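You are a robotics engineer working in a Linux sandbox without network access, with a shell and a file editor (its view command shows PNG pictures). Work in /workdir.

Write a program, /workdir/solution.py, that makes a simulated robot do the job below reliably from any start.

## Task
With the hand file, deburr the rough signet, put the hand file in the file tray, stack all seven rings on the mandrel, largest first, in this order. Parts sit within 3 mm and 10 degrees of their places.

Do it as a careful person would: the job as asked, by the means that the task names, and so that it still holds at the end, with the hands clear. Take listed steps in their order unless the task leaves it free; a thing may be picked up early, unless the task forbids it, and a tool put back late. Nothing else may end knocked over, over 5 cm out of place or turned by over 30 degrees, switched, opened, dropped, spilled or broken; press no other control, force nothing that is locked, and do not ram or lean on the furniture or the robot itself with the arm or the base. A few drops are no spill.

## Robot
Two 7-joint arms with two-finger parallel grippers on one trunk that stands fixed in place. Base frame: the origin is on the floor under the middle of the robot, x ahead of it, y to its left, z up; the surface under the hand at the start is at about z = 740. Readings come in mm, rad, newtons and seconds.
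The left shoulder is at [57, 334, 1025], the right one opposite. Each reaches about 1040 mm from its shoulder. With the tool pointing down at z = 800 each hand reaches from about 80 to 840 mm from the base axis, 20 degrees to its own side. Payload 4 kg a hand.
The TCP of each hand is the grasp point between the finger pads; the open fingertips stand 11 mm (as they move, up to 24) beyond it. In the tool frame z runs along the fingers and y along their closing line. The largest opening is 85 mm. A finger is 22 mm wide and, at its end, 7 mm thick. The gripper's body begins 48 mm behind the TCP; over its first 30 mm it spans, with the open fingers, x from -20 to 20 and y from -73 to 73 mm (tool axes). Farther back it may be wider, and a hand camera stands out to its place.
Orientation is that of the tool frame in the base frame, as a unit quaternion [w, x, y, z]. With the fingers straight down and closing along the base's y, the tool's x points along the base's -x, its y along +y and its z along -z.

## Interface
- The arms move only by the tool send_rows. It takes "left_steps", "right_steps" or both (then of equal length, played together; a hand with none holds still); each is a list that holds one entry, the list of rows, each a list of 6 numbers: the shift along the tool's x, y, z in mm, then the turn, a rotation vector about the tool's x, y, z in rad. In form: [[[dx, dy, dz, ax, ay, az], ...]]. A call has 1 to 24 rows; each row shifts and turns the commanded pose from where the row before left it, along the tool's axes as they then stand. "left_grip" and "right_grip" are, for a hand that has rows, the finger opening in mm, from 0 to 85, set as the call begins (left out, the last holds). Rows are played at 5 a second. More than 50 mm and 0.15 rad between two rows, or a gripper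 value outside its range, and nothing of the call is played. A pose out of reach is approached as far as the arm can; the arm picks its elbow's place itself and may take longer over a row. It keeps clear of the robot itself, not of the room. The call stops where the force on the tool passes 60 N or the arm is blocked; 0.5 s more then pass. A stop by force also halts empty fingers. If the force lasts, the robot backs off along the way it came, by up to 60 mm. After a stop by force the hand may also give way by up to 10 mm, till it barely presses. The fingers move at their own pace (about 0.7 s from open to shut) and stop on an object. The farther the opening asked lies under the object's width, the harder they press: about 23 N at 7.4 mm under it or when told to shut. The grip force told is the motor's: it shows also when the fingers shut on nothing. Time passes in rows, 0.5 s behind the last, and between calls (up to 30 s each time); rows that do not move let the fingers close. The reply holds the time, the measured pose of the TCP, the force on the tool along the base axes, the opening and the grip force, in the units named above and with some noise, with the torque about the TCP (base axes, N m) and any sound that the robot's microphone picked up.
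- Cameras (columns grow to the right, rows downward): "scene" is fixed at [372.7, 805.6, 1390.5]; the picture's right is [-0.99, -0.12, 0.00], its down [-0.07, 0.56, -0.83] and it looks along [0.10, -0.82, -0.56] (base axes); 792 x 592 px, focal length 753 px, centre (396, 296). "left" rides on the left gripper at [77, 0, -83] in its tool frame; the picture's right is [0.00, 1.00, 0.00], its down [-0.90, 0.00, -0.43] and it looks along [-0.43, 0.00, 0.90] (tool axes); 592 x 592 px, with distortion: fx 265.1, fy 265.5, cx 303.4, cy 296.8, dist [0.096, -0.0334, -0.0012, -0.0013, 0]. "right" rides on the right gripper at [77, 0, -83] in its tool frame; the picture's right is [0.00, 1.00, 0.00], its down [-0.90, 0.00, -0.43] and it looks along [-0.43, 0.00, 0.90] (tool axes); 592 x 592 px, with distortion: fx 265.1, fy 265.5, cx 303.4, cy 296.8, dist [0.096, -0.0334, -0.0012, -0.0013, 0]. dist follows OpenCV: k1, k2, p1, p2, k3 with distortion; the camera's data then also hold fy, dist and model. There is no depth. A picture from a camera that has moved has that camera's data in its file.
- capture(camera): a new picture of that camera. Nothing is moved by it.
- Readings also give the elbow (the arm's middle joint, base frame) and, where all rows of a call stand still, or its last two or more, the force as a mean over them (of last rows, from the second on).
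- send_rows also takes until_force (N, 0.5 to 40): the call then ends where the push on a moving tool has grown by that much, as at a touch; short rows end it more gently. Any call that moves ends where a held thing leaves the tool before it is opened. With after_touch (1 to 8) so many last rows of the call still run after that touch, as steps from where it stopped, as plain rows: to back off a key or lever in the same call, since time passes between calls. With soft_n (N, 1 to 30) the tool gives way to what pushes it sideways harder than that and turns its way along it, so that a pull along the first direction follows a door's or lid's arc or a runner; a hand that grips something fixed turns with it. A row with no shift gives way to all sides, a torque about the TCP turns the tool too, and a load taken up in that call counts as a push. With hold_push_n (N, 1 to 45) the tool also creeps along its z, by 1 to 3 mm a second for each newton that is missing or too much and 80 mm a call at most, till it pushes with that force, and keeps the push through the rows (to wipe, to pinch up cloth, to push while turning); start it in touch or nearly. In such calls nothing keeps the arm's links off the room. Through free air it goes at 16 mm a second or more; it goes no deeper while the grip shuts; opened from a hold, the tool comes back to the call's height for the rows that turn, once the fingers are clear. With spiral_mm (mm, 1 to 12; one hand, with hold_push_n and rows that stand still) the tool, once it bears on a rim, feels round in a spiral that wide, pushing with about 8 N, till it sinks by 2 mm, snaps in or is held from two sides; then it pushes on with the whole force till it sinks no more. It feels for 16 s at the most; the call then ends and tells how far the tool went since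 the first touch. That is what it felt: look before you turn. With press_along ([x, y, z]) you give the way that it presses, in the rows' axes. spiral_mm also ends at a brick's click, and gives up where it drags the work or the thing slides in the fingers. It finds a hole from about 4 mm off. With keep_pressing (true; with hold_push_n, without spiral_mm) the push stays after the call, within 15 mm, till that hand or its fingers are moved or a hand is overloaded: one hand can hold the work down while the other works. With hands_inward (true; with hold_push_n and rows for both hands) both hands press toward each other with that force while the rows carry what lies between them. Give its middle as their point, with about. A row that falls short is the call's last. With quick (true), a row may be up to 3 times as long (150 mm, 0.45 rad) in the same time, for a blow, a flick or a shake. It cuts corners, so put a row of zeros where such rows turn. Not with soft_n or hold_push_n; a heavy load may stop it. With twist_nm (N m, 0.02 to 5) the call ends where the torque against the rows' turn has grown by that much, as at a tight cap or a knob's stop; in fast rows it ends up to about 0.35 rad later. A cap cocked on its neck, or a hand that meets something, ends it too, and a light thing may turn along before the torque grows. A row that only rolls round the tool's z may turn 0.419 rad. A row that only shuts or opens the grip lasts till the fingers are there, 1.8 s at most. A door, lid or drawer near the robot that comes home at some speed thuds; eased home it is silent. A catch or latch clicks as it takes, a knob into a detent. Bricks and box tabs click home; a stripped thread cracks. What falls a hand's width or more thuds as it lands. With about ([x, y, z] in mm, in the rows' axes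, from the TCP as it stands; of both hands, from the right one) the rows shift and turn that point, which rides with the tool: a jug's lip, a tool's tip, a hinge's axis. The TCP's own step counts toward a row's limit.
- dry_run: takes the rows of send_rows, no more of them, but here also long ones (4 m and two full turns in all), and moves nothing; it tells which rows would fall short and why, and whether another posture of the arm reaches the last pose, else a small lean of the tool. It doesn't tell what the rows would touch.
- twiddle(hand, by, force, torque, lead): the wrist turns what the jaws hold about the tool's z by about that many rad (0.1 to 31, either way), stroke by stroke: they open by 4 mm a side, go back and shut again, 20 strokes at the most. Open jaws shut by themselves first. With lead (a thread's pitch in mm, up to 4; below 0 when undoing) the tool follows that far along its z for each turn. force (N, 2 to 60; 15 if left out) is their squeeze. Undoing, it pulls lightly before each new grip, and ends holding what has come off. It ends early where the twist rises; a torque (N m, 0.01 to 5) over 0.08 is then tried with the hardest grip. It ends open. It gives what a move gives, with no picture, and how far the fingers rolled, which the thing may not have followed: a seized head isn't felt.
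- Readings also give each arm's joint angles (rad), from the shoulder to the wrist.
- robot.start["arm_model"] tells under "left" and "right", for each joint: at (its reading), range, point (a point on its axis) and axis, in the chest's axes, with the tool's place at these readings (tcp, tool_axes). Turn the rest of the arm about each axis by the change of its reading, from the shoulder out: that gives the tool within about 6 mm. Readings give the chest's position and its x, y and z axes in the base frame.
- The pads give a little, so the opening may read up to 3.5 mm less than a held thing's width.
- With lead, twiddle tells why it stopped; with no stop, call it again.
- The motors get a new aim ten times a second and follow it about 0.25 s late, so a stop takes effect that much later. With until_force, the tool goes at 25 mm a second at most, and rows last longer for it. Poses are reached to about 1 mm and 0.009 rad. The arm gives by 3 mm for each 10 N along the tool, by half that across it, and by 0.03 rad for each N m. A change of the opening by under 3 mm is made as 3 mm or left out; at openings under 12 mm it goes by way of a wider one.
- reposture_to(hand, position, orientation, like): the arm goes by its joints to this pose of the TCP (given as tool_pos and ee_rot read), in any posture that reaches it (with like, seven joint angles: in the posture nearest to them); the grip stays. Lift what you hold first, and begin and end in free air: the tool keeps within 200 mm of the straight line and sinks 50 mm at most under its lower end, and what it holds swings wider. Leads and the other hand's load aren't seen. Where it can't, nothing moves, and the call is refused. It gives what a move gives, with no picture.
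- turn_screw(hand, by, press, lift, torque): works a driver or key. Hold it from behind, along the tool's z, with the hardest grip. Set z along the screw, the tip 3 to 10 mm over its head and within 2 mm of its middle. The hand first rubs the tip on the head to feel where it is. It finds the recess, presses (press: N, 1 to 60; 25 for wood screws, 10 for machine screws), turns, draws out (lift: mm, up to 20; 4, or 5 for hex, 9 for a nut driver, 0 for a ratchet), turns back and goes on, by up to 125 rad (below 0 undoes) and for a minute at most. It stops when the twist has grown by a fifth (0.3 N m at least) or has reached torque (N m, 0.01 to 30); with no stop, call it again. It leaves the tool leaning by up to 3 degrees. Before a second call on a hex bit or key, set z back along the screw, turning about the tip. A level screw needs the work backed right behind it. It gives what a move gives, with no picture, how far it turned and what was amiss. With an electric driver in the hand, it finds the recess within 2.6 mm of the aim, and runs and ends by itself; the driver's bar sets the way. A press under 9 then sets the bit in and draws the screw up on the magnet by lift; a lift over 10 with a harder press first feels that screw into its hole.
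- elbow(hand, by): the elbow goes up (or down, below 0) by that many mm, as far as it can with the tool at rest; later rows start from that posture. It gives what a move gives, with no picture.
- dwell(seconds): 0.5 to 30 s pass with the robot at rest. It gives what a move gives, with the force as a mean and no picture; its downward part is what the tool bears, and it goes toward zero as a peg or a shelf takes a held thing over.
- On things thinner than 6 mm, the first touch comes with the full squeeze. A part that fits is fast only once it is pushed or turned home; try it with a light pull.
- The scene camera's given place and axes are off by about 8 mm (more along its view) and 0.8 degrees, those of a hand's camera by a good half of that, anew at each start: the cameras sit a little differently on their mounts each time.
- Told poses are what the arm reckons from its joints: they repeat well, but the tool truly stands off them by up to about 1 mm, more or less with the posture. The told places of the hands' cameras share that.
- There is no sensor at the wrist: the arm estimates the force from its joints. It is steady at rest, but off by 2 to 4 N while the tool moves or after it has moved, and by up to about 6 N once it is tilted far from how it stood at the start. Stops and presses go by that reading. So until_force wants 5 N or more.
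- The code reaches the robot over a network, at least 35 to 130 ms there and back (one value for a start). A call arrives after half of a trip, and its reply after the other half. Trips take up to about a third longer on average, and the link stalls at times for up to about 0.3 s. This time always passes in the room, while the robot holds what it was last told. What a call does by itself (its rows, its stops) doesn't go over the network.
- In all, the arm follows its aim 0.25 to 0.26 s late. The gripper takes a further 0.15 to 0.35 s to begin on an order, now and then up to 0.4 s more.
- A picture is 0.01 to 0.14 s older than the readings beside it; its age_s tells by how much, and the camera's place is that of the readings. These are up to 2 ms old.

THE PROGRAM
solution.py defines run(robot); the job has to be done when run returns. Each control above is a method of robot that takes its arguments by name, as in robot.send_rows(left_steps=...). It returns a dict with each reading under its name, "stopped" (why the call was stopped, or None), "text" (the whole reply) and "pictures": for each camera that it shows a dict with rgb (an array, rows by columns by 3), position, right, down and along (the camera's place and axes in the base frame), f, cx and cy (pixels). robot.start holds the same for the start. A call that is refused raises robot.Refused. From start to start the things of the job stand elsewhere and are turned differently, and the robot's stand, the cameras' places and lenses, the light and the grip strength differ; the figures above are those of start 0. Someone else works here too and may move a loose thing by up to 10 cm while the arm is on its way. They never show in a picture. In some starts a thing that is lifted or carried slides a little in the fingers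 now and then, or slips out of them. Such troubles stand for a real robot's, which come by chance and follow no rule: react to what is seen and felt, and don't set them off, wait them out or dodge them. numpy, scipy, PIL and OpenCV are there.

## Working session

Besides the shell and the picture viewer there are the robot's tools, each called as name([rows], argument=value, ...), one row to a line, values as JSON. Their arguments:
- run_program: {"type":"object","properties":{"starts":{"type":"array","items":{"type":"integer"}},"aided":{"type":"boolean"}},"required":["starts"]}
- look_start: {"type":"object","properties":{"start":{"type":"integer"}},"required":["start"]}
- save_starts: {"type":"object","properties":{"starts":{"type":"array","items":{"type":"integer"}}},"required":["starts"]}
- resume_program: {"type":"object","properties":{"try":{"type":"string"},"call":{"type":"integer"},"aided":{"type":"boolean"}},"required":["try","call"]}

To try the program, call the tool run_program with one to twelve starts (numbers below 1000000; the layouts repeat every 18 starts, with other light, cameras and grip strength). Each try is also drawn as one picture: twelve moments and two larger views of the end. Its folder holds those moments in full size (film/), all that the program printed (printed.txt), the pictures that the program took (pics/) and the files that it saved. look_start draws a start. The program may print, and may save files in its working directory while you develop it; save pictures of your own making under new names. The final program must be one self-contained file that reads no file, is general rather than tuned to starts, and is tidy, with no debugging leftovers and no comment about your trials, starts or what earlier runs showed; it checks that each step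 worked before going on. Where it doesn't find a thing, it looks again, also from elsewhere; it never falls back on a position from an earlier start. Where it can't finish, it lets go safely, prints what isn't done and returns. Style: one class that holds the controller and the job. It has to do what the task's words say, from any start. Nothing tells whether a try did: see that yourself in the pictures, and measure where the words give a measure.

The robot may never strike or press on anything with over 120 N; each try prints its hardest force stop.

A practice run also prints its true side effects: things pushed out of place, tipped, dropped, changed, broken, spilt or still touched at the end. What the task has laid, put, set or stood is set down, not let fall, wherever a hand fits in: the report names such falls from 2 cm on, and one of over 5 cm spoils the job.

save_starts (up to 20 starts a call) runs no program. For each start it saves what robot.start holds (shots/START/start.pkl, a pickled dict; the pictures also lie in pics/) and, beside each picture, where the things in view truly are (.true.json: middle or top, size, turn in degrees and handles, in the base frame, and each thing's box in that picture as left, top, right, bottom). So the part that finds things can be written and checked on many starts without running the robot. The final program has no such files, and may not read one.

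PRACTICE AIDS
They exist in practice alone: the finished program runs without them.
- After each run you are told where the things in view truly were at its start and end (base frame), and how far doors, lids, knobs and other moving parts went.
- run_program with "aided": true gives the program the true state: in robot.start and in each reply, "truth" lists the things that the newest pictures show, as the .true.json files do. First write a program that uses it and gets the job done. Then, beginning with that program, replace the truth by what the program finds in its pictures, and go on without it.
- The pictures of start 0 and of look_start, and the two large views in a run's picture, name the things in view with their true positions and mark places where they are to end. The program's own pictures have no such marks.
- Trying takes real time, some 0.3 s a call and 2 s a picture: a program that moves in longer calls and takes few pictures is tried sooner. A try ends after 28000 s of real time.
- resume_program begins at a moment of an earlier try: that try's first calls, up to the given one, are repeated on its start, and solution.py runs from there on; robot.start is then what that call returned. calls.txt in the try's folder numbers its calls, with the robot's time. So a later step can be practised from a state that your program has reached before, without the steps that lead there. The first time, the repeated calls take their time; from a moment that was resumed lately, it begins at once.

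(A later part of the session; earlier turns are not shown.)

run_program(starts=[0,4,9,11], aided=true)

```text
start 0: the program ran to its end; ended at 1631 s after 1084 calls; force stops 0; side effects: none; picture: runs/034_start0/film.png
truly, at the start (base frame, mm): hand file middle [629.0, -117.0, 748.0], turned -138.0 degrees; rough signet middle [664.0, 37.0, 745.0], turned 29.0 degrees; file tray top [380.0, 40.0, 744.0], turned -90.0 degrees; filigree ring middle [596.0, 136.0, 745.0], turned 130.0 degrees; filigree ring middle [534.0, 32.0, 745.0], turned -98.0 degrees; filigree ring middle [555.0, 230.0, 745.0], turned 15.0 degrees; plain band middle [557.0, 279.0, 745.0], turned -51.0 degrees; filigree ring middle [601.0, 311.0, 745.0], turned -15.0 degrees; filigree ring middle [608.0, 185.0, 745.0], turned -68.0 degrees; brooch case middle [470.0, 365.0, 754.0], turned -84.0 degrees; file tray middle [380.0, 40.0, 747.0], turned -90.0 degrees; casket lid middle [525.0, -325.0, 756.0], turned -2.0 degrees; tin middle [570.0, 365.0, 752.0], turned -90.0 degrees; teal box lid flap middle [510.0, 439.0, 741.0], turned to 0.0 degrees (shut 90.0, open 0.0)
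truly, at the end (base frame, mm): hand file middle [629.0, -117.0, 748.0], turned -138.0 degrees; rough signet middle [585.0, 60.0, 796.0], turned -91.0 degrees; file tray top [380.0, 40.0, 744.0], turned -90.0 degrees; filigree ring middle [585.0, 60.0, 767.0], turned -133.0 degrees; filigree ring middle [585.0, 60.0, 782.0], turned -78.0 degrees; filigree ring middle [585.0, 60.0, 810.0], turned 124.0 degrees; plain band middle [585.0, 60.0, 824.0], turned 0.0 degrees; filigree ring middle [585.0, 60.0, 838.0], turned -169.0 degrees; filigree ring middle [585.0, 60.0, 852.0], turned 89.0 degrees; file tray middle [380.0, 40.0, 747.0], turned -90.0 degrees; casket lid middle [525.0, -325.0, 756.0], turned -2.0 degrees; brooch case middle [470.0, 365.0, 754.0], turned -84.0 degrees; teal box lid flap middle [510.0, 439.0, 741.0], turned to 0.0 degrees (shut 90.0, open 0.0); teal box lid middle [510.0, 540.0, 741.0], turned to 0.0 degrees (shut 90.0, open 0.0); tin middle [570.0, 365.0, 752.0], turned -90.0 degrees; velvet liner middle [520.0, -438.0, 754.0], turned 1.0 degrees
truly, parts that move: teal box lid flap turns from 90 (shut) to 0 (open) degrees: 0 at the start, 0 to 0 on the way, 0 at the end; teal box right lid wing turns from 90 (shut) to 0 (open) degrees: 0 at the start, 0 to 0 on the way, 0 at the end; teal box lid turns from 90 (shut) to 0 (open) degrees: 0 at the start, 0 to 0 on the way, 0 at the end; teal box right back ear turns from 90 (shut) to 0 (open) degrees: 0 at the start, 0 to 0 on the way, 0 at the end; teal box left lid wing turns from 90 (shut) to 0 (open) degrees: 0 at the start, 0 to 0 on the way, 0 at the end
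................................................................................................................................................................................................................................................................................................................................................................................................................................................................................................................................................................................................................................................................................................................................................................................................................................................................................................................................................................................................................................................................................................................................................................................................................................................................................................................................................................................................................................................................................................................................................................................................................................................................................................................................................................................................................................................................................................................................................................................................................................................................................................................................................................................................................................................................................................................................................................................................................................................................................................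...................................................................................................

start 4: the program ran to its end; ended at 311 s after 220 calls; force stops 0; side effects: none; picture: runs/034_start4/film.png
truly, at the start (base frame, mm): hand file middle [484.0, -176.0, 748.0], turned -7.0 degrees; rough signet middle [458.0, 32.0, 745.0], turned 52.0 degrees; file tray top [376.0, 34.0, 744.0], turned 94.0 degrees; filigree ring middle [611.0, 195.0, 745.0], turned -19.0 degrees; filigree ring middle [566.0, 35.0, 745.0], turned -155.0 degrees; filigree ring middle [653.0, 18.0, 745.0], turned 36.0 degrees; plain band middle [616.0, -127.0, 745.0], turned 4.0 degrees; filigree ring middle [684.0, 94.0, 745.0], turned -90.0 degrees; filigree ring middle [623.0, 83.0, 745.0], turned -53.0 degrees; brooch case middle [470.0, 265.0, 754.0], turned -84.0 degrees; tin middle [570.0, 265.0, 752.0], turned -90.0 degrees; teal box lid flap middle [510.0, 339.0, 741.0], turned to 0.0 degrees (shut 90.0, open 0.0); teal box lid middle [510.0, 440.0, 741.0], turned to 0.0 degrees (shut 90.0, open 0.0); file tray middle [376.0, 34.0, 747.0], turned 94.0 degrees; teal box right lid wing middle [391.0, 437.0, 741.0], turned to 0.0 degrees (shut 90.0, open 0.0); teal box left lid wing middle [630.0, 437.0, 741.0], turned to 0.0 degrees (shut 90.0, open 0.0)
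truly, at the end (base frame, mm): hand file middle [484.0, -176.0, 748.0], turned -7.0 degrees; rough signet middle [458.0, 32.0, 745.0], turned 52.0 degrees; file tray top [376.0, 34.0, 744.0], turned 94.0 degrees; filigree ring middle [634.0, -34.0, 745.0], turned -74.0 degrees; filigree ring middle [566.0, 35.0, 745.0], turned -155.0 degrees; filigree ring middle [653.0, 18.0, 745.0], turned 36.0 degrees; plain band middle [616.0, -127.0, 745.0], turned 4.0 degrees; filigree ring middle [684.0, 94.0, 745.0], turned -90.0 degrees; filigree ring middle [623.0, 83.0, 745.0], turned -53.0 degrees; file tray middle [376.0, 34.0, 747.0], turned 94.0 degrees; casket lid middle [525.0, -425.0, 756.0], turned -2.0 degrees; teal box right lid wing middle [391.0, 437.0, 741.0], turned to 0.0 degrees (shut 90.0, open 0.0); teal box right back ear middle [380.0, 549.0, 741.0], turned to 0.0 degrees (shut 90.0, open 0.0); teal box lid middle [510.0, 440.0, 741.0], turned to 0.0 degrees (shut 90.0, open 0.0); teal box back wall middle [510.0, 546.0, 741.0], turned to -0.0 degrees (shut 90.0, open 0.0); teal box lid flap middle [510.0, 339.0, 741.0], turned to 0.0 degrees (shut 90.0, open 0.0)
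truly, parts that move: teal box lid flap turns from 90 (shut) to 0 (open) degrees: 0 at the start, 0 to 0 on the way, 0 at the end; teal box lid turns from 90 (shut) to 0 (open) degrees: 0 at the start, 0 to 0 on the way, 0 at the end; teal box right lid wing turns from 90 (shut) to 0 (open) degrees: 0 at the start, 0 to 0 on the way, 0 at the end; teal box left lid wing turns from 90 (shut) to 0 (open) degrees: 0 at the start, 0 to 0 on the way, 0 at the end; teal box right back ear turns from 90 (shut) to 0 (open) degrees: 0 at the start, 0 to 0 on the way, 0 at the end; teal box back wall turns from 90 (shut) to 0 (open) degrees: -0 at the start, -0 to -0 on the way, -0 at the end; teal box right side turns from 90 (shut) to 0 (open) degrees: 0 at the start, 0 to 0 on the way, 0 at the end; teal box left back ear turns from 90 (shut) to 0 (open) degrees: 0 at the start, 0 to 0 on the way, 0 at the end
.........................................................................................................................................................................................................................................................................................................................................................................................................................................................................................................................................................................................................................................................................................................................................................................................................................................................................................................................................................................................................................................................................................................................................................................................................................................................................................................................................................................................................................................................................................................................................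..........................................................................................................................................................................................................................................................................................................................................................................................................................................................................................................................................................................................................................................................................................................................................................................................................................................................................................................................................................................................................................................................

start 9: the program ran to its end; ended at 1170 s after 792 calls; force stops 0; side effects: none; picture: runs/034_start9/film.png
truly, at the start (base frame, mm): hand file middle [636.0, -61.0, 748.0], turned 149.0 degrees; rough signet middle [597.0, 234.0, 745.0], turned 140.0 degrees; file tray top [480.0, 40.0, 744.0], turned -90.0 degrees; filigree ring middle [544.0, 239.0, 745.0], turned -82.0 degrees; filigree ring middle [732.0, 119.0, 745.0], turned 87.0 degrees; filigree ring middle [754.0, 164.0, 745.0], turned -37.0 degrees; plain band middle [737.0, 263.0, 745.0], turned -143.0 degrees; filigree ring middle [557.0, 159.0, 745.0], turned 25.0 degrees; filigree ring middle [651.0, 259.0, 745.0], turned -121.0 degrees; brooch case middle [570.0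, 365.0, 754.0], turned -84.0 degrees; tin middle [670.0, 365.0, 752.0], turned -90.0 degrees; teal box lid flap middle [610.0, 439.0, 741.0], turned to 0.0 degrees (shut 90.0, open 0.0); file tray middle [480.0, 40.0, 747.0], turned -90.0 degrees; teal box right lid wing middle [491.0, 537.0, 741.0], turned to 0.0 degrees (shut 90.0, open 0.0); teal box lid middle [610.0, 540.0, 741.0], turned to 0.0 degrees (shut 90.0, open 0.0)
truly, at the end (base frame, mm): hand file middle [636.0, -61.0, 748.0], turned 149.0 degrees; rough signet middle [685.0, 60.0, 796.0], turned -137.0 degrees; file tray top [480.0, 40.0, 744.0], turned -90.0 degrees; filigree ring middle [685.0, 60.0, 767.0], turned -71.0 degrees; filigree ring middle [685.0, 60.0, 782.0], turned 133.0 degrees; filigree ring middle [685.0, 60.0, 810.0], turned -58.0 degrees; plain band middle [685.0, 60.0, 824.0], turned -115.0 degrees; filigree ring middle [685.0, 60.0, 838.0], turned 63.0 degrees; filigree ring middle [685.0, 60.0, 852.0], turned -134.0 degrees; file tray middle [480.0, 40.0, 747.0], turned -90.0 degrees; casket lid middle [625.0, -325.0, 756.0], turned -2.0 degrees; teal box right lid wing middle [491.0, 537.0, 741.0], turned to 0.0 degrees (shut 90.0, open 0.0); brooch case middle [570.0, 365.0, 754.0], turned -84.0 degrees; velvet liner middle [620.0, -438.0, 754.0], turned 1.0 degrees; teal box right back ear middle [479.0, 649.0, 741.0], turned to 0.0 degrees (shut 90.0, open 0.0); teal box lid flap middle [610.0, 439.0, 741.0], turned to 0.0 degrees (shut 90.0, open 0.0)
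truly, parts that move: teal box lid flap turns from 90 (shut) to 0 (open) degrees: 0 at the start, 0 to 0 on the way, 0 at the end; teal box right lid wing turns from 90 (shut) to 0 (open) degrees: 0 at the start, 0 to 0 on the way, 0 at the end; teal box lid turns from 90 (shut) to 0 (open) degrees: 0 at the start, 0 to 0 on the way, 0 at the end; teal box right back ear turns from 90 (shut) to 0 (open) degrees: 0 at the start, 0 to 0 on the way, 0 at the end; teal box left lid wing turns from 90 (shut) to 0 (open) degrees: 0 at the start, 0 to 0 on the way, 0 at the end; teal box back wall turns from 90 (shut) to 0 (open) degrees: -0 at the start, -0 to -0 on the way, -0 at the end
..........................................................................................................................................................................................................................................................................................................................................................................................................................................................................................................................................................................................................................................................................................................................................................................................................................................................................................................................................................................................................................................................................................................................................................................................................................................................................................................................................................................................................................................................................................................................................................................................................................................................................................................................................................................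.........................................................................................................................................................................................................................................................................................................................................................................................................................................................................................................................................................................................................................................................................................................................................................................................................................

start 11: the program ran to its end; ended at 1197 s after 814 calls; force stops 0; side effects: none; picture: runs/034_start11/film.png
truly, at the start (base frame, mm): hand file middle [710.0, -284.0, 748.0], turned -64.0 degrees; rough signet middle [652.0, -56.0, 745.0], turned -73.0 degrees; file tray top [430.0, -160.0, 744.0], turned -90.0 degrees; filigree ring middle [534.0, 0.0, 745.0], turned 143.0 degrees; filigree ring middle [731.0, -96.0, 745.0], turned -110.0 degrees; filigree ring middle [622.0, -205.0, 745.0], turned 146.0 degrees; plain band middle [743.0, -6.0, 745.0], turned 25.0 degrees; filigree ring middle [733.0, 93.0, 745.0], turned -149.0 degrees; filigree ring middle [588.0, -263.0, 745.0], turned 109.0 degrees; file tray middle [430.0, -160.0, 747.0], turned -90.0 degrees; casket lid middle [575.0, -525.0, 756.0], turned -2.0 degrees; brooch case middle [520.0, 165.0, 754.0], turned -84.0 degrees
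truly, at the end (base frame, mm): hand file middle [710.0, -284.0, 748.0], turned -64.0 degrees; rough signet middle [635.0, -140.0, 796.0], turned -87.0 degrees; file tray top [430.0, -160.0, 744.0], turned -90.0 degrees; filigree ring middle [635.0, -140.0, 767.0], turned 120.0 degrees; filigree ring middle [635.0, -140.0, 782.0], turned -133.0 degrees; filigree ring middle [635.0, -140.0, 810.0], turned 137.0 degrees; plain band middle [635.0, -140.0, 824.0], turned 35.0 degrees; filigree ring middle [688.0, -133.0, 745.0], turned -173.0 degrees; filigree ring middle [588.0, -263.0, 745.0], turned 109.0 degrees; file tray middle [430.0, -160.0, 747.0], turned -90.0 degrees; casket lid middle [575.0, -525.0, 756.0], turned -2.0 degrees; teal box right back ear middle [429.0, 449.0, 741.0], turned to 0.0 degrees (shut 90.0, open 0.0); teal box right side middle [429.0, 557.0, 741.0], turned to 0.0 degrees (shut 90.0, open 0.0); teal box right lid wing middle [441.0, 337.0, 741.0], turned to 0.0 degrees (shut 90.0, open 0.0); teal box back wall middle [560.0, 446.0, 741.0], turned to -0.0 degrees (shut 90.0, open 0.0); teal box middle [560.0, 557.0, 741.0], turned 180.0 degrees
truly, parts that move: teal box right back ear turns from 90 (shut) to 0 (open) degrees: 0 at the start, 0 to 0 on the way, 0 at the end; teal box right side turns from 90 (shut) to 0 (open) degrees: 0 at the start, 0 to 0 on the way, 0 at the end; teal box right lid wing turns from 90 (shut) to 0 (open) degrees: 0 at the start, 0 to 0 on the way, 0 at the end; teal box back wall turns from 90 (shut) to 0 (open) degrees: -0 at the start, -0 to -0 on the way, -0 at the end; teal box lid turns from 90 (shut) to 0 (open) degrees: 0 at the start, 0 to 0 on the way, 0 at the end; teal box lid flap turns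 from 90 (shut) to 0 (open) degrees: 0 at the start, 0 to 0 on the way, 0 at the end; teal box left lid wing turns from 90 (shut) to 0 (open) degrees: 0 at the start, 0 to 0 on the way, 0 at the end; teal box left back ear turns from 90 (shut) to 0 (open) degrees: 0 at the start, 0 to 0 on the way, 0 at the end
.......................................................................................................................................................................................................................................................................................................................................................................................................................................................................................................................................................................................................................................................................................................................................................................................................................................................................................................................................................................................................................................................................................................................................................................................................................................................................................................................................................................................................................................................................................................................................................................................................................................................................................................................................................................................................................................................................................................................................................................................................................................................................................................................................................................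............................................................................................................................................................................................................................................................................................................................................................................................................................
```

```bash
cd /workdir; for n in 0 4 9 11; do echo "== $n"; grep -E 'MESS|true|^tipped|Setback|^right|^nudge|^move|^stack|cannot|no place|done|seat' runs/034_start$n/printed.txt | cut -c1-130 | uniq -c | sed 's/^ *1 //' ; done
```

```text
== 0
MESS 0 base [560.9  40.4] [-24.3 -19.8]
tipped 0.50@561,28,t30,y25 0.26@562,27,t30,y210 0.13@286,74,t30,y150 0.07@359,41,t30,y0
   true [27. 27. 11.] [560.  28. 752.] 32 -143.0
move 1 right [525.7  31.3 767.9   0.   33. ] to [454.2 230.2] 60.0
nudge right [533.9  45.  770.1  30.   50. ] [548.9  19.  770.1  30.   50. ]
stack 0 right [572.6   4.8 767.9  80.   33. ] 75.0
 seat True -0.6 [-0.3  0.1] [-0.5 -0.5  5.1] 26.8
MESS 1 edge [ 455.1 -175.6] [-130.1 -235.8]
tipped 0.38@456,-169,t90,y25 0.17@286,234,t90,y85 0.14@289,58,t90,y155 0.10@361,153,t30,y265
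   true [26. 25. 11.] [ 455. -171.  753.] 90 -53.0
right 1 right [ 455.8 -168.8  765.8   25.     0. ]
stack 1 right [456.  208.  767.9  90.   33. ] 75.0
 seat True 2.8 [0.4 0.1] [-0.2  1.1  4.8] 25.2
 seat True 2.8 [ 0.2 -0.1] [0.1 0.8 3.5] 25.2
 seat True 2.8 [0. 0.] [0.  0.7 3.8] 25.2
 seat True 2.7 [-0.2 -0.1] [-0.1  0.7  3.5] 25.2
 seat True 2.8 [0.1 0.2] [0.4 0.9 3.2] 25.2
 seat True 2.8 [ 0.1 -0.1] [-0.3  1.4  3.3] 25.2
 seat False -3.82 [-0.1  0.2] [ 0.9 -5.   5. ] 25.5
Setback: a ring did not come to rest on its seat.
tipped 0.09@357,149,t30,y290 0.09@348,30,t30,y0 0.16@288,72,t90,y150 0.07@346,53,t90,y0
 seat True -0.22 [-0.2  0. ] [ 1.1 -4.3  0.5] 25.5
cannot mess 2
move 2 left [665.   34.9 767.6 -61.3  12. ] to [484.2  60.2] -180.0
Setback: the left hand was stopped: stopped in row 5 (left hand): the held thing left the tool; the commanded pose is now the meas
tipped 0.66@663,44,t90,y130 0.21@288,76,t90,y90 0.08@356,155,t90,y120 0.11@360,29,t30,y-15
   true [24. 23. 11.] [662.  44. 752.] 90 38.0
   true [26. 25. 11.] [585.  60. 782.] 1 -78.0
right 2 left [664.2  42.8 767.6 -50.   12. ]
   true [24. 23. 11.] [444. 246. 745.] 179 30.0
   true [26. 25. 11.] [585.  60. 782.] 1 -78.0
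stack 2 right [448.5 239.5 767.9 122.9  33. ] -0.0
 seat True 1.2 [ 1.  -0.9] [1.5 1.7 2.1] 24.5
MESS 3 edge2 [600.2  13.5] [ 15.  -46.7]
tipped 0.36@598,13,t90,y75 0.13@360,152,t30,y265 0.10@470,339,t90,y150 0.15@652,-155,t90,y0
   true [24. 23. 11.] [585.  60. 796.] 179 -91.0
   true [26. 25. 11.] [585.  60. 782.] 1 -78.0
   true [23. 22. 11.] [598.  13. 751.] 90 162.0
nudge right [570.9  16.4 776.8  60.   50. ] [593.8  -2.8 776.8  60.   50. ]
tipped 0.41@616,7,t90,y85 0.14@358,151,t30,y245 0.14@345,4,t30,y-20 0.12@528,27,t30,y15
   true [24. 23. 11.] [585.  60. 796.] 179 -91.0
   true [26. 25. 11.] [585.  60. 782.] 1 -78.0
   true [23. 22. 11.] [616.   7. 751.] 90 173.0
right 3 right [616.2   6.8 765.8  85.    0. ]
   true [24. 23. 11.] [585.  60. 796.] 179 -91.0
   true [26. 25. 11.] [585.  60. 782.] 1 -78.0
stack 3 right [456.4 210.3 767.9  90.   33. ] 75.0
 seat True 0.7 [-0.6 -0.9] [-1.5 -1.6  3.5] 22.5
MESS 4 behind [624.8  83.8] [39.6 23.6]
   true [24. 23. 11.] [585.  60. 796.] 179 -91.0
   true [26. 25. 11.] [585.  60. 782.] 1 -78.0
   true [23. 22. 11.] [585.  60. 810.] 179 124.0
stack 4 left [ 629.9   89.3  767.9 -130.    33. ] -75.0
 seat True 0.6 [0.8 0.5] [ 5.2 -4.2  1.4] 20.8
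MESS 5 edge2 [596.5  14.1] [ 11.3 -46.1]
Setback: the right hand was stopped: stopped in row 7 (right hand): the held thing left the tool; the commanded pose is now the me
   true [24. 23. 11.] [585.  60. 796.] 179 -91.0
   true [26. 25. 11.] [585.  60. 782.] 1 -78.0
   true [23. 22. 11.] [585.  60. 810.] 179 124.0
   true [21. 20. 10.] [585.  60. 824.] 1 0.0
stack 5 right [456.4 273.1 767.9  80.   33. ] 75.0
Setback: the right hand was stopped: stopped in row 6 (right hand): the held thing left the tool; the commanded pose is now the me
   true [24. 23. 11.] [585.  60. 796.] 179 -91.0
   true [26. 25. 11.] [585.  60. 782.] 1 -78.0
   true [23. 22. 11.] [585.  60. 810.] 179 124.0
   true [21. 20. 10.] [585.  60. 824.] 1 0.0
stack 5 left [490.3 198.7 767.9 -90.   33. ] -60.0
 seat True 0.4 [ 1.  -0.1] [ 0.8 -2.   0.6] 19.5
MESS 6 tip [585.2  60.2] [0. 0.]
tipped 0.09@348,35,t90,y0 0.15@356,152,t30,y225 0.09@348,58,t90,y0 0.13@358,-74,t30,y5
   true [24. 23. 11.] [585.  60. 796.] 179 -91.0
   true [26. 25. 11.] [585.  60. 782.] 1 -78.0
   true [23. 22. 11.] [585.  60. 810.] 179 124.0
   true [21. 20. 10.] [585.  60. 824.] 1 0.0
   true [20. 19. 11.] [585.  60. 838.] 1 -169.0
   true [18. 18. 10.] [585.  60. 852.] 1 89.0
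 seat True -0.32 [-0.4 -0.1] [ 2.3 -3.8  0.3] 18.0
The job is done.
== 4
MESS 0 behind [633.4 -34.1] [48.4  6.4]
move 0 right [640.4 -35.3 765.8 -10.    0. ] to [483.9 -39.5] 110.0
Setback: the fingers met something on their way down.
move 0 right [640.3 -35.3 765.8 -10.    0. ] to [483.9 -39.5] 110.0
Setback: the fingers met something on their way down.
move 0 right [640.5 -35.3 765.8 -10.    0. ] to [483.9 -39.5] 50.0
Setback: the fingers met something on their way down.
Not done: 0 of 7 rings are stacked.
== 9
MESS 0 behind [724.5  89.9] [38.4 30.2]
move 1 left [733.3 126.  767.9 -90.   33. ] to [635.1 169.7] -90.0
nudge left [698.3 115.8 765.7 -90.   50. ] [726.5 105.5 765.7 -90.   50. ]
stack 0 left [743.3  87.5 767.9 -70.   33. ] -60.0
 seat True 0.1 [0.5 0.7] [1.2 1.3 1.3] 27.2
MESS 1 edge2 [682.7 109.8] [-3.5 50.1]
tipped 0.43@684,114,t90,y115 0.21@653,-396,t90,y5 0.25@575,-408,t90,y-15 0.17@622,-413,t90,y0
   true [26. 25. 11.] [684. 115. 753.] 90 -155.0
right 1 left [682.3 118.7 767.6 -65.   12. ]
stack 1 left [625.7 186.  767.9 -60.   33. ] -60.0
 seat True 0.8 [ 0.7 -0.5] [3.1 0.2 1.3] 25.6
MESS 2 tip [686.1  59.7] [0. 0.]
tipped 0.21@660,-403,t90,y140 0.27@646,-398,t90,y5 0.19@580,-401,t30,y230 0.16@675,-428,t90,y25
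   true [24. 23. 11.] [685.  60. 796.] 1 -143.0
   true [26. 25. 11.] [685.  60. 782.] 179 133.0
 seat True 0.08 [-0.1  0.2] [-0.4  1.   0. ] 26.8
Setback: a ring is no longer as it was seen.
   true [24. 23. 11.] [685.  60. 796.] 1 -137.0
   true [26. 25. 11.] [685.  60. 782.] 179 133.0
stack 3 left [784.9 100.2 767.9 -40.   33. ] -60.0
 seat True 0.4 [0.6 1. ] [ 3.2 -0.3  0. ] 22.4
MESS 4 edge [694.  -4.] [  7.9 -63.8]
tipped 0.62@695,-8,t90,y35 0.24@663,-402,t90,y0 0.11@706,58,t90,y90 0.23@648,-403,t30,y150
   true [24. 23. 11.] [685.  60. 796.] 1 -137.0
   true [26. 25. 11.] [685.  60. 782.] 179 133.0
   true [23. 22. 11.] [685.  60. 810.] 1 -58.0
   true [21. 20. 10.] [694.  -7. 750.] 90 120.0
right 4 right [696.6  -6.2 767.6  35.   12. ]
   true [24. 23. 11.] [685.  60. 796.] 1 -137.0
   true [26. 25. 11.] [685.  60. 782.] 179 133.0
   true [23. 22. 11.] [685.  60. 810.] 1 -58.0
stack 4 left [552.8 220.6 767.9 -70.   33. ] -60.0
 seat True 1.0 [0.4 0. ] [2.1 0.9 1.6] 20.4
MESS 5 lean [608.2  38.8] [-77.9 -20.9]
   true [24. 23. 11.] [685.  60. 796.] 1 -137.0
   true [26. 25. 11.] [685.  60. 782.] 179 133.0
   true [23. 22. 11.] [685.  60. 810.] 1 -58.0
   true [21. 20. 10.] [685.  60. 824.] 179 -115.0
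   true [20. 19. 11.] [606.  39. 759.] 0 52.0
stack 5 left [603.8  45.6 781.9 -70.   33. ] -60.0
 seat True 0.9 [0.4 0.7] [2.2 3.  0.9] 19.6
MESS 6 edge2 [655.   93.5] [-31.1  33.8]
Setback: the right hand fell short of its aim.
   true [24. 23. 11.] [685.  60. 796.] 1 -137.0
   true [26. 25. 11.] [685.  60. 782.] 179 133.0
   true [23. 22. 11.] [685.  60. 810.] 1 -58.0
   true [21. 20. 10.] [685.  60. 824.] 179 -115.0
   true [20. 19. 11.] [685.  60. 838.] 1 63.0
stack 6 left [648.8 265.8 767.9 -50.   33. ] -60.0
 seat True 0.7 [-0.1 -0.8] [1.8 0.5 1.3] 17.9
The job is done.
== 11
Setback: a ring is no longer as it was seen.
stack 0 right [562.1  43.1 767.9  80.   33. ] 60.0
 seat True -0.4 [ 0.3 -1. ] [ 2.8 -1.2  2.6] 27.3
MESS 1 base [ 608.4 -124.9] [-26.9  14.6]
stack 1 right [ 580.4 -103.3  767.9    0.    33. ] 60.0
 seat True 0.5 [ 1.7 -1.4] [ 1.2 -4.8  2.6] 25.5
MESS 2 edge [592.4 -31.1] [-42.9 108.4]
tipped 0.60@592,-30,t90,y70 0.24@660,-356,t90,y0 0.22@641,-356,t90,y-10 0.24@587,-357,t90,y5
   true [24. 23. 11.] [592. -31. 752.] 90 164.0
   true [26. 25. 11.] [ 635. -140.  782.] 179 -133.0
right 2 right [593.3 -27.9 767.6  70.   12. ]
   true [26. 25. 11.] [ 635. -140.  782.] 179 -133.0
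stack 2 right [503.3   7.3 767.9  90.3  33. ] -90.0
 seat True 3.5 [-0.6  1.5] [-0.4  2.3  2.8] 23.7
 seat True 3.5 [0. 0.] [-0.4  2.3  2.6] 23.7
 seat True 3.5 [0. 0.] [-0.7  2.3  2.3] 23.7
 seat True 3.5 [0. 0.] [-0.6  2.2  2.1] 23.7
 seat True 3.5 [ 0.  -0.1] [-1.   2.3  2.1] 23.7
 seat True 3.5 [0.1 0. ] [-0.9  2.3  1.9] 23.7
 seat True -0.32 [-0.4  0.6] [ 1.7 -0.6 -2.3] 23.7
MESS 3 lean [ 599.3 -269.9] [ -36.1 -130.4]
tipped 0.56@601,-266,t30,y165 0.29@660,-356,t90,y0 0.29@721,-355,t90,y-5 0.30@694,-356,t90,y0
   true [24. 23. 11.] [ 635. -140.  796.] 1 -87.0
   true [26. 25. 11.] [ 635. -140.  782.] 179 -133.0
   true [23. 22. 11.] [ 601. -266.  751.] 35 53.0
right 3 right [ 603.4 -266.1  767.6  -15.    12. ]
   true [24. 23. 11.] [ 635. -140.  796.] 1 -87.0
   true [26. 25. 11.] [ 635. -140.  782.] 179 -133.0
stack 3 right [501.8  17.7 767.9  80.   33. ] 60.0
 seat True 0.3 [ 1.  -1.4] [ 3.3 -4.4  2.2] 22.4
MESS 4 edge2 [ 569.1 -249.6] [ -66.3 -110.1]
Setback: the left hand fell short of its aim.
   true [24. 23. 11.] [ 635. -140.  796.] 1 -87.0
   true [26. 25. 11.] [ 635. -140.  782.] 179 -133.0
   true [23. 22. 11.] [ 635. -140.  810.] 1 137.0
stack 4 right [738.6 -11.5 767.9  50.   33. ] 60.0
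 seat True 0.4 [ 0.9 -0.8] [-1.3 -4.5  2.2] 20.3
MESS 5 behind [ 674. -116.] [38.6 23.5]
   true [24. 23. 11.] [ 635. -140.  796.] 1 -87.0
   true [26. 25. 11.] [ 635. -140.  782.] 179 -133.0
   true [23. 22. 11.] [ 635. -140.  810.] 1 137.0
   true [21. 20. 10.] [ 635. -140.  824.] 1 35.0
nudge left [656.5 -85.2 765.7 -90.   50. ] [ 679.5 -104.5  765.7  -90.    50. ]
   true [24. 23. 11.] [ 635. -140.  796.] 1 -87.0
   true [26. 25. 11.] [ 635. -140.  782.] 179 -133.0
   true [23. 22. 11.] [ 635. -140.  810.] 1 137.0
   true [21. 20. 10.] [ 635. -140.  824.] 1 35.0
move 5 right [ 688.3 -133.1  765.8   20.     0. ] to [ 533.4 -138.5] 80.0
Setback: the fingers met something on their way down.
   true [24. 23. 11.] [ 635. -140.  796.] 1 -87.0
   true [26. 25. 11.] [ 635. -140.  782.] 179 -133.0
   true [23. 22. 11.] [ 635. -140.  810.] 1 137.0
   true [21. 20. 10.] [ 635. -140.  824.] 1 35.0
move 5 right [ 688.5 -133.2  765.8   20.     0. ] to [ 533.4 -138.5] 80.0
Setback: the fingers met something on their way down.
   true [24. 23. 11.] [ 635. -140.  796.] 1 -87.0
   true [26. 25. 11.] [ 635. -140.  782.] 179 -133.0
   true [23. 22. 11.] [ 635. -140.  810.] 1 137.0
   true [21. 20. 10.] [ 635. -140.  824.] 1 35.0
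Not done: 5 of 7 rings are stacked.
```

```bash
cd /workdir && wc -l dev/p*.py && cat dev/p1_geo.py
```

```text
  188 dev/p1_geo.py
  448 dev/p2_vis.py
  886 dev/p3_ctl.py
   40 dev/plan_test.py
 1562 total
"""Deburr the signet, put the hand file in its tray and stack the seven rings on the mandrel.

Lengths are in mm, angles in degrees. A hand's pose is [x, y, z, heading, lean]: the fingers close
along a level line, the camera stands out toward the heading, and the fingers point that way by the
lean. Everything on the table is located in the hand cameras' pictures.
"""
import itertools
from types import SimpleNamespace

import cv2
import numpy as np
from scipy.ndimage import map_coordinates, maximum_filter1d, median_filter
from scipy.optimize import least_squares, linear_sum_assignment, minimize
from scipy.spatial.transform import Rotation

SIDE = {"left": 1, "right": -1}
OTHER = {"left": "right", "right": "left"}
UP = np.array([0.0, 0.0, 1.0])
STILL = [0.0] * 6

# The robot, in tool axes where they are points.
CAMERA = np.array([77.0, 0.0, -83.0])
FINGER_CORNER = np.array([-11.0, 0.0, 24.0])
SHOULDER = np.array([57.0, 334.0, 1025.0])
WRIST = np.array([0.0, 0.0, -312.0])
FINGERS_IN_PICTURE = np.array([
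    [0, 455], [100, 425], [130, 385], [185, 335], [240, 335], [240, 400], [225, 490], [375, 490],
    [365, 400], [365, 335], [425, 335], [480, 385], [500, 425], [592, 455], [592, 592], [0, 592]])

# The things of the job.
TABLE = 740.0
AREA_MIDDLE, AREA_HALF = np.array([590.0, 0.0]), np.array([300.0, 450.0])
RIM_RADII = (12.5, 11.77, 11.15, 10.33, 9.7, 8.84, 8.17)
SIGNET, SIGNET_FACE, SIGNET_FACE_HALF = 2, 11.1, 8.0
SIGNET_SEAT_YAW = -90.0
RING_HEIGHT, RING_HALF_WALL = 10.5, 0.85
BASE_RADIUS, BASE_TOP, COLLAR_RADIUS = 35.0, 748.0, 17.0
FIRST_SEAT, SEAT_PITCH, MANDREL_TIP = 762.0, 14.0, 865.5
BLOCK_HALF, BLOCK_TOP = np.array([35.0, 45.0]), 754.0
TRAY_HALF, TRAY_TOP, TRAY_FLOOR = np.array([127.0, 37.0]), 754.0, 744.0
CARD_SLANT, CARD_TOP = 0.58, 1005.0
FILE_HALF, HANDLE_HALF, HANDLE_MIDDLE = np.array([101.5, 8.5]), np.array([43.7, 8.5]), -57.8
BLADE_HALF_WIDTH, FILE_STEPS = 6.0, ((-103.5, 1), (-3.7, 1), (101.5, -1))


class Setback(Exception):
    """A step that did not work."""


# ---------------------------------------------------------------- geometry

def toward(angle):
    return np.array([np.cos(np.radians(angle)), np.sin(np.radians(angle))])


def turned(points, angle):
    c, s = toward(angle)
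    return np.asarray(points, float) @ np.array([[c, s], [-s, c]])


def wrapped(angle, middle=0.0):
    return (angle - middle + 180.0) % 360.0 - 180.0 + middle


def at_height(points, z):
    points = np.asarray(points, float)
    return np.concatenate([points, np.broadcast_to(z, points.shape[:-1])[..., None]], axis=-1)


def tool_axes(heading, lean):
    ahead, (c, s) = np.append(toward(heading), 0.0), toward(lean)
    x, z = ahead * c + UP * s, ahead * s - UP * c
    return np.column_stack([x, np.cross(z, x), z])


def pose_with(tool_point, place, heading, lean):
    """The pose that brings a point of the tool to a place."""
    return np.r_[place - tool_axes(heading, lean) @ tool_point, heading, lean]


def grasp_pose(middle, floor, heading, lean, behind=3.5):
    """The pose that has a low thing on this floor between the lowest parts of the finger pads."""
    return pose_with(FINGER_CORNER, np.append(middle - behind * toward(heading), floor + 1.8), heading, lean)


def in_tool(pose, place):
    return (place - pose[:3]) @ tool_axes(*pose[3:])


def carried_along(pose, thing, middle, floor, heading):
    """The pose that has the same hold on a thing, were the thing at another place and the hand at this heading."""
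    return pose_with(in_tool(pose, np.append(thing.middle, thing.floor)), np.append(middle, floor), heading, pose[4])


def shifted(pose, xy=(0.0, 0.0), z=0.0):
    return pose + np.r_[xy, z, 0.0, 0.0]


def solid(middle, top, half=(0.0, 0.0), yaw=0.0, radius=0.0, floor=TABLE):
    """A thing that stands on the table, with a rounded rectangle as its footprint."""
    return SimpleNamespace(middle=np.array(middle, float), floor=floor, top=top, half=np.array(half, float),
                           yaw=yaw, radius=radius)


def footprint_distance(thing, points):
    beyond = np.abs(turned(points - thing.middle, -thing.yaw)) - thing.half
    return np.linalg.norm(np.maximum(beyond, 0.0), axis=-1) - thing.radius


def hand_places(pose, opening):
    """Points on the surface of the fingers, the gripper, its camera and the wrist."""
    inner, points = opening / 2, []
    for z, thickness in ((24, 7), (18, 7), (12, 7.5), (6, 8), (0, 10), (-6, 14), (-14, 20)):
        points += [(x, s * (inner + y), z) for x in (-11, -5.5, 0, 5.5, 11) for y in (0, thickness)
                   for s in (-1, 1)]
    for z, half, thick in ((-26, inner + 27, 12), (-37, inner + 31, 11), (-37, inner + 15, 20),
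                           (-58, inner / 2 + 48, 12), (-58, 42, 20), (-80, 66, 12), (-80, 42, 22), (-95, 62, 22)):
        points += [(x, y, z) for x in (-thick, 0, thick) for y in np.linspace(-half, half, 9)]
    points += [(x, y, z) for x in (-62, -45) for y in (-25, 0, 25) for z in (-75, -95, -115)]
    points += [(x, y, z) for x, z in ((65, -89), (89, -77), (101, -102)) for y in (-15, 0, 15)]
    points += [(90, y, -150) for y in (-45, 0, 45)]
    points += [(*(46 * toward(a)), z) for a in range(0, 360, 30) for z in range(-95, -360, -25)]
    return pose[:3] + np.array(points, float) @ tool_axes(*pose[3:]).T


def seat_height(size):
    return FIRST_SEAT + SEAT_PITCH * size


def ring_width(size):
    return 2 * (RIM_RADII[size] + RING_HALF_WALL) - 0.5 * (size == SIGNET)


def lying_file(middle, floor, yaw, pitch=0.0):
    """The hand file; its yaw points along the blade, which rises by the pitch."""
    file = solid(middle, floor + np.abs(toward(pitch)[::-1]) @ FILE_HALF + FILE_HALF[1], FILE_HALF, wrapped(yaw),
                 floor=floor)
    file.pitch, file.centre = pitch, np.append(middle, floor + FILE_HALF[1])
    return file


def file_places(middle, yaw, pitch=0.0):
    """Points on the underside of the hand file."""
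    axes, points = tool_axes(yaw, pitch), []
    for first, last, half_width, depth in ((-101.5, -14, 8.5, 8.5), (-14, -3, 6, 6), (-3, 101.5, 6, 1)):
        points += [(x, y, depth) for x in np.linspace(first, last, 12) for y in (-half_width, half_width)]
    return middle + np.array(points) @ axes.T


# ---------------------------------------------------------------- outlines, as points and their normals

def circle_outline(radius, count=48):
    normals = toward((np.arange(count) + 0.5) * 360.0 / count - 180.0).T
    return radius * normals, normals


def box_outline(half):
    points, normals = [], []
    for axis, sign in itertools.product((0, 1), (-1, 1)):
        normal, along = sign * np.eye(2)[axis], np.eye(2)[1 - axis]
        for t in np.linspace(-1, 1, 3 + int(half[1 - axis] / 4)) * (half[1 - axis] - 4):
            points.append(normal * half[axis] + along * t)
            normals.append(normal)
    return np.array(points), np.array(normals)


def file_outline():
    """The long sides of the file's handle and blade."""
    sides = [(x, FILE_HALF[1]) for x in range(-88, -33, 6)] + [(x, BLADE_HALF_WIDTH) for x in range(18, 92, 6)]
    return (np.array([(x, sign * y) for x, y in sides for sign in (-1, 1)]),
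            np.array([(0.0, sign) for _ in sides for sign in (-1, 1)]))


def rim_outline(size):
    """The middle line of a ring's upper rim; the signet has its flat face toward +x."""
    points, normals = circle_outline(RIM_RADII[size])
    if size != SIGNET:
        return points, normals
    corner = np.degrees(np.arctan2(SIGNET_FACE_HALF, SIGNET_FACE))
    flank = corner + np.degrees(np.arccos(RIM_RADII[size] / np.hypot(SIGNET_FACE, SIGNET_FACE_HALF)))
    rays = normals.copy()
    for i, angle in enumerate(np.degrees(np.arctan2(rays[:, 1], rays[:, 0]))):
        if abs(angle) < flank:
            on_face = abs(angle) < corner
            normals[i] = toward(0.0 if on_face else np.copysign(flank, angle))
            points[i] = rays[i] * (SIGNET_FACE if on_face else RIM_RADII[size]) / (rays[i] @ normals[i])
    return points, normals
```

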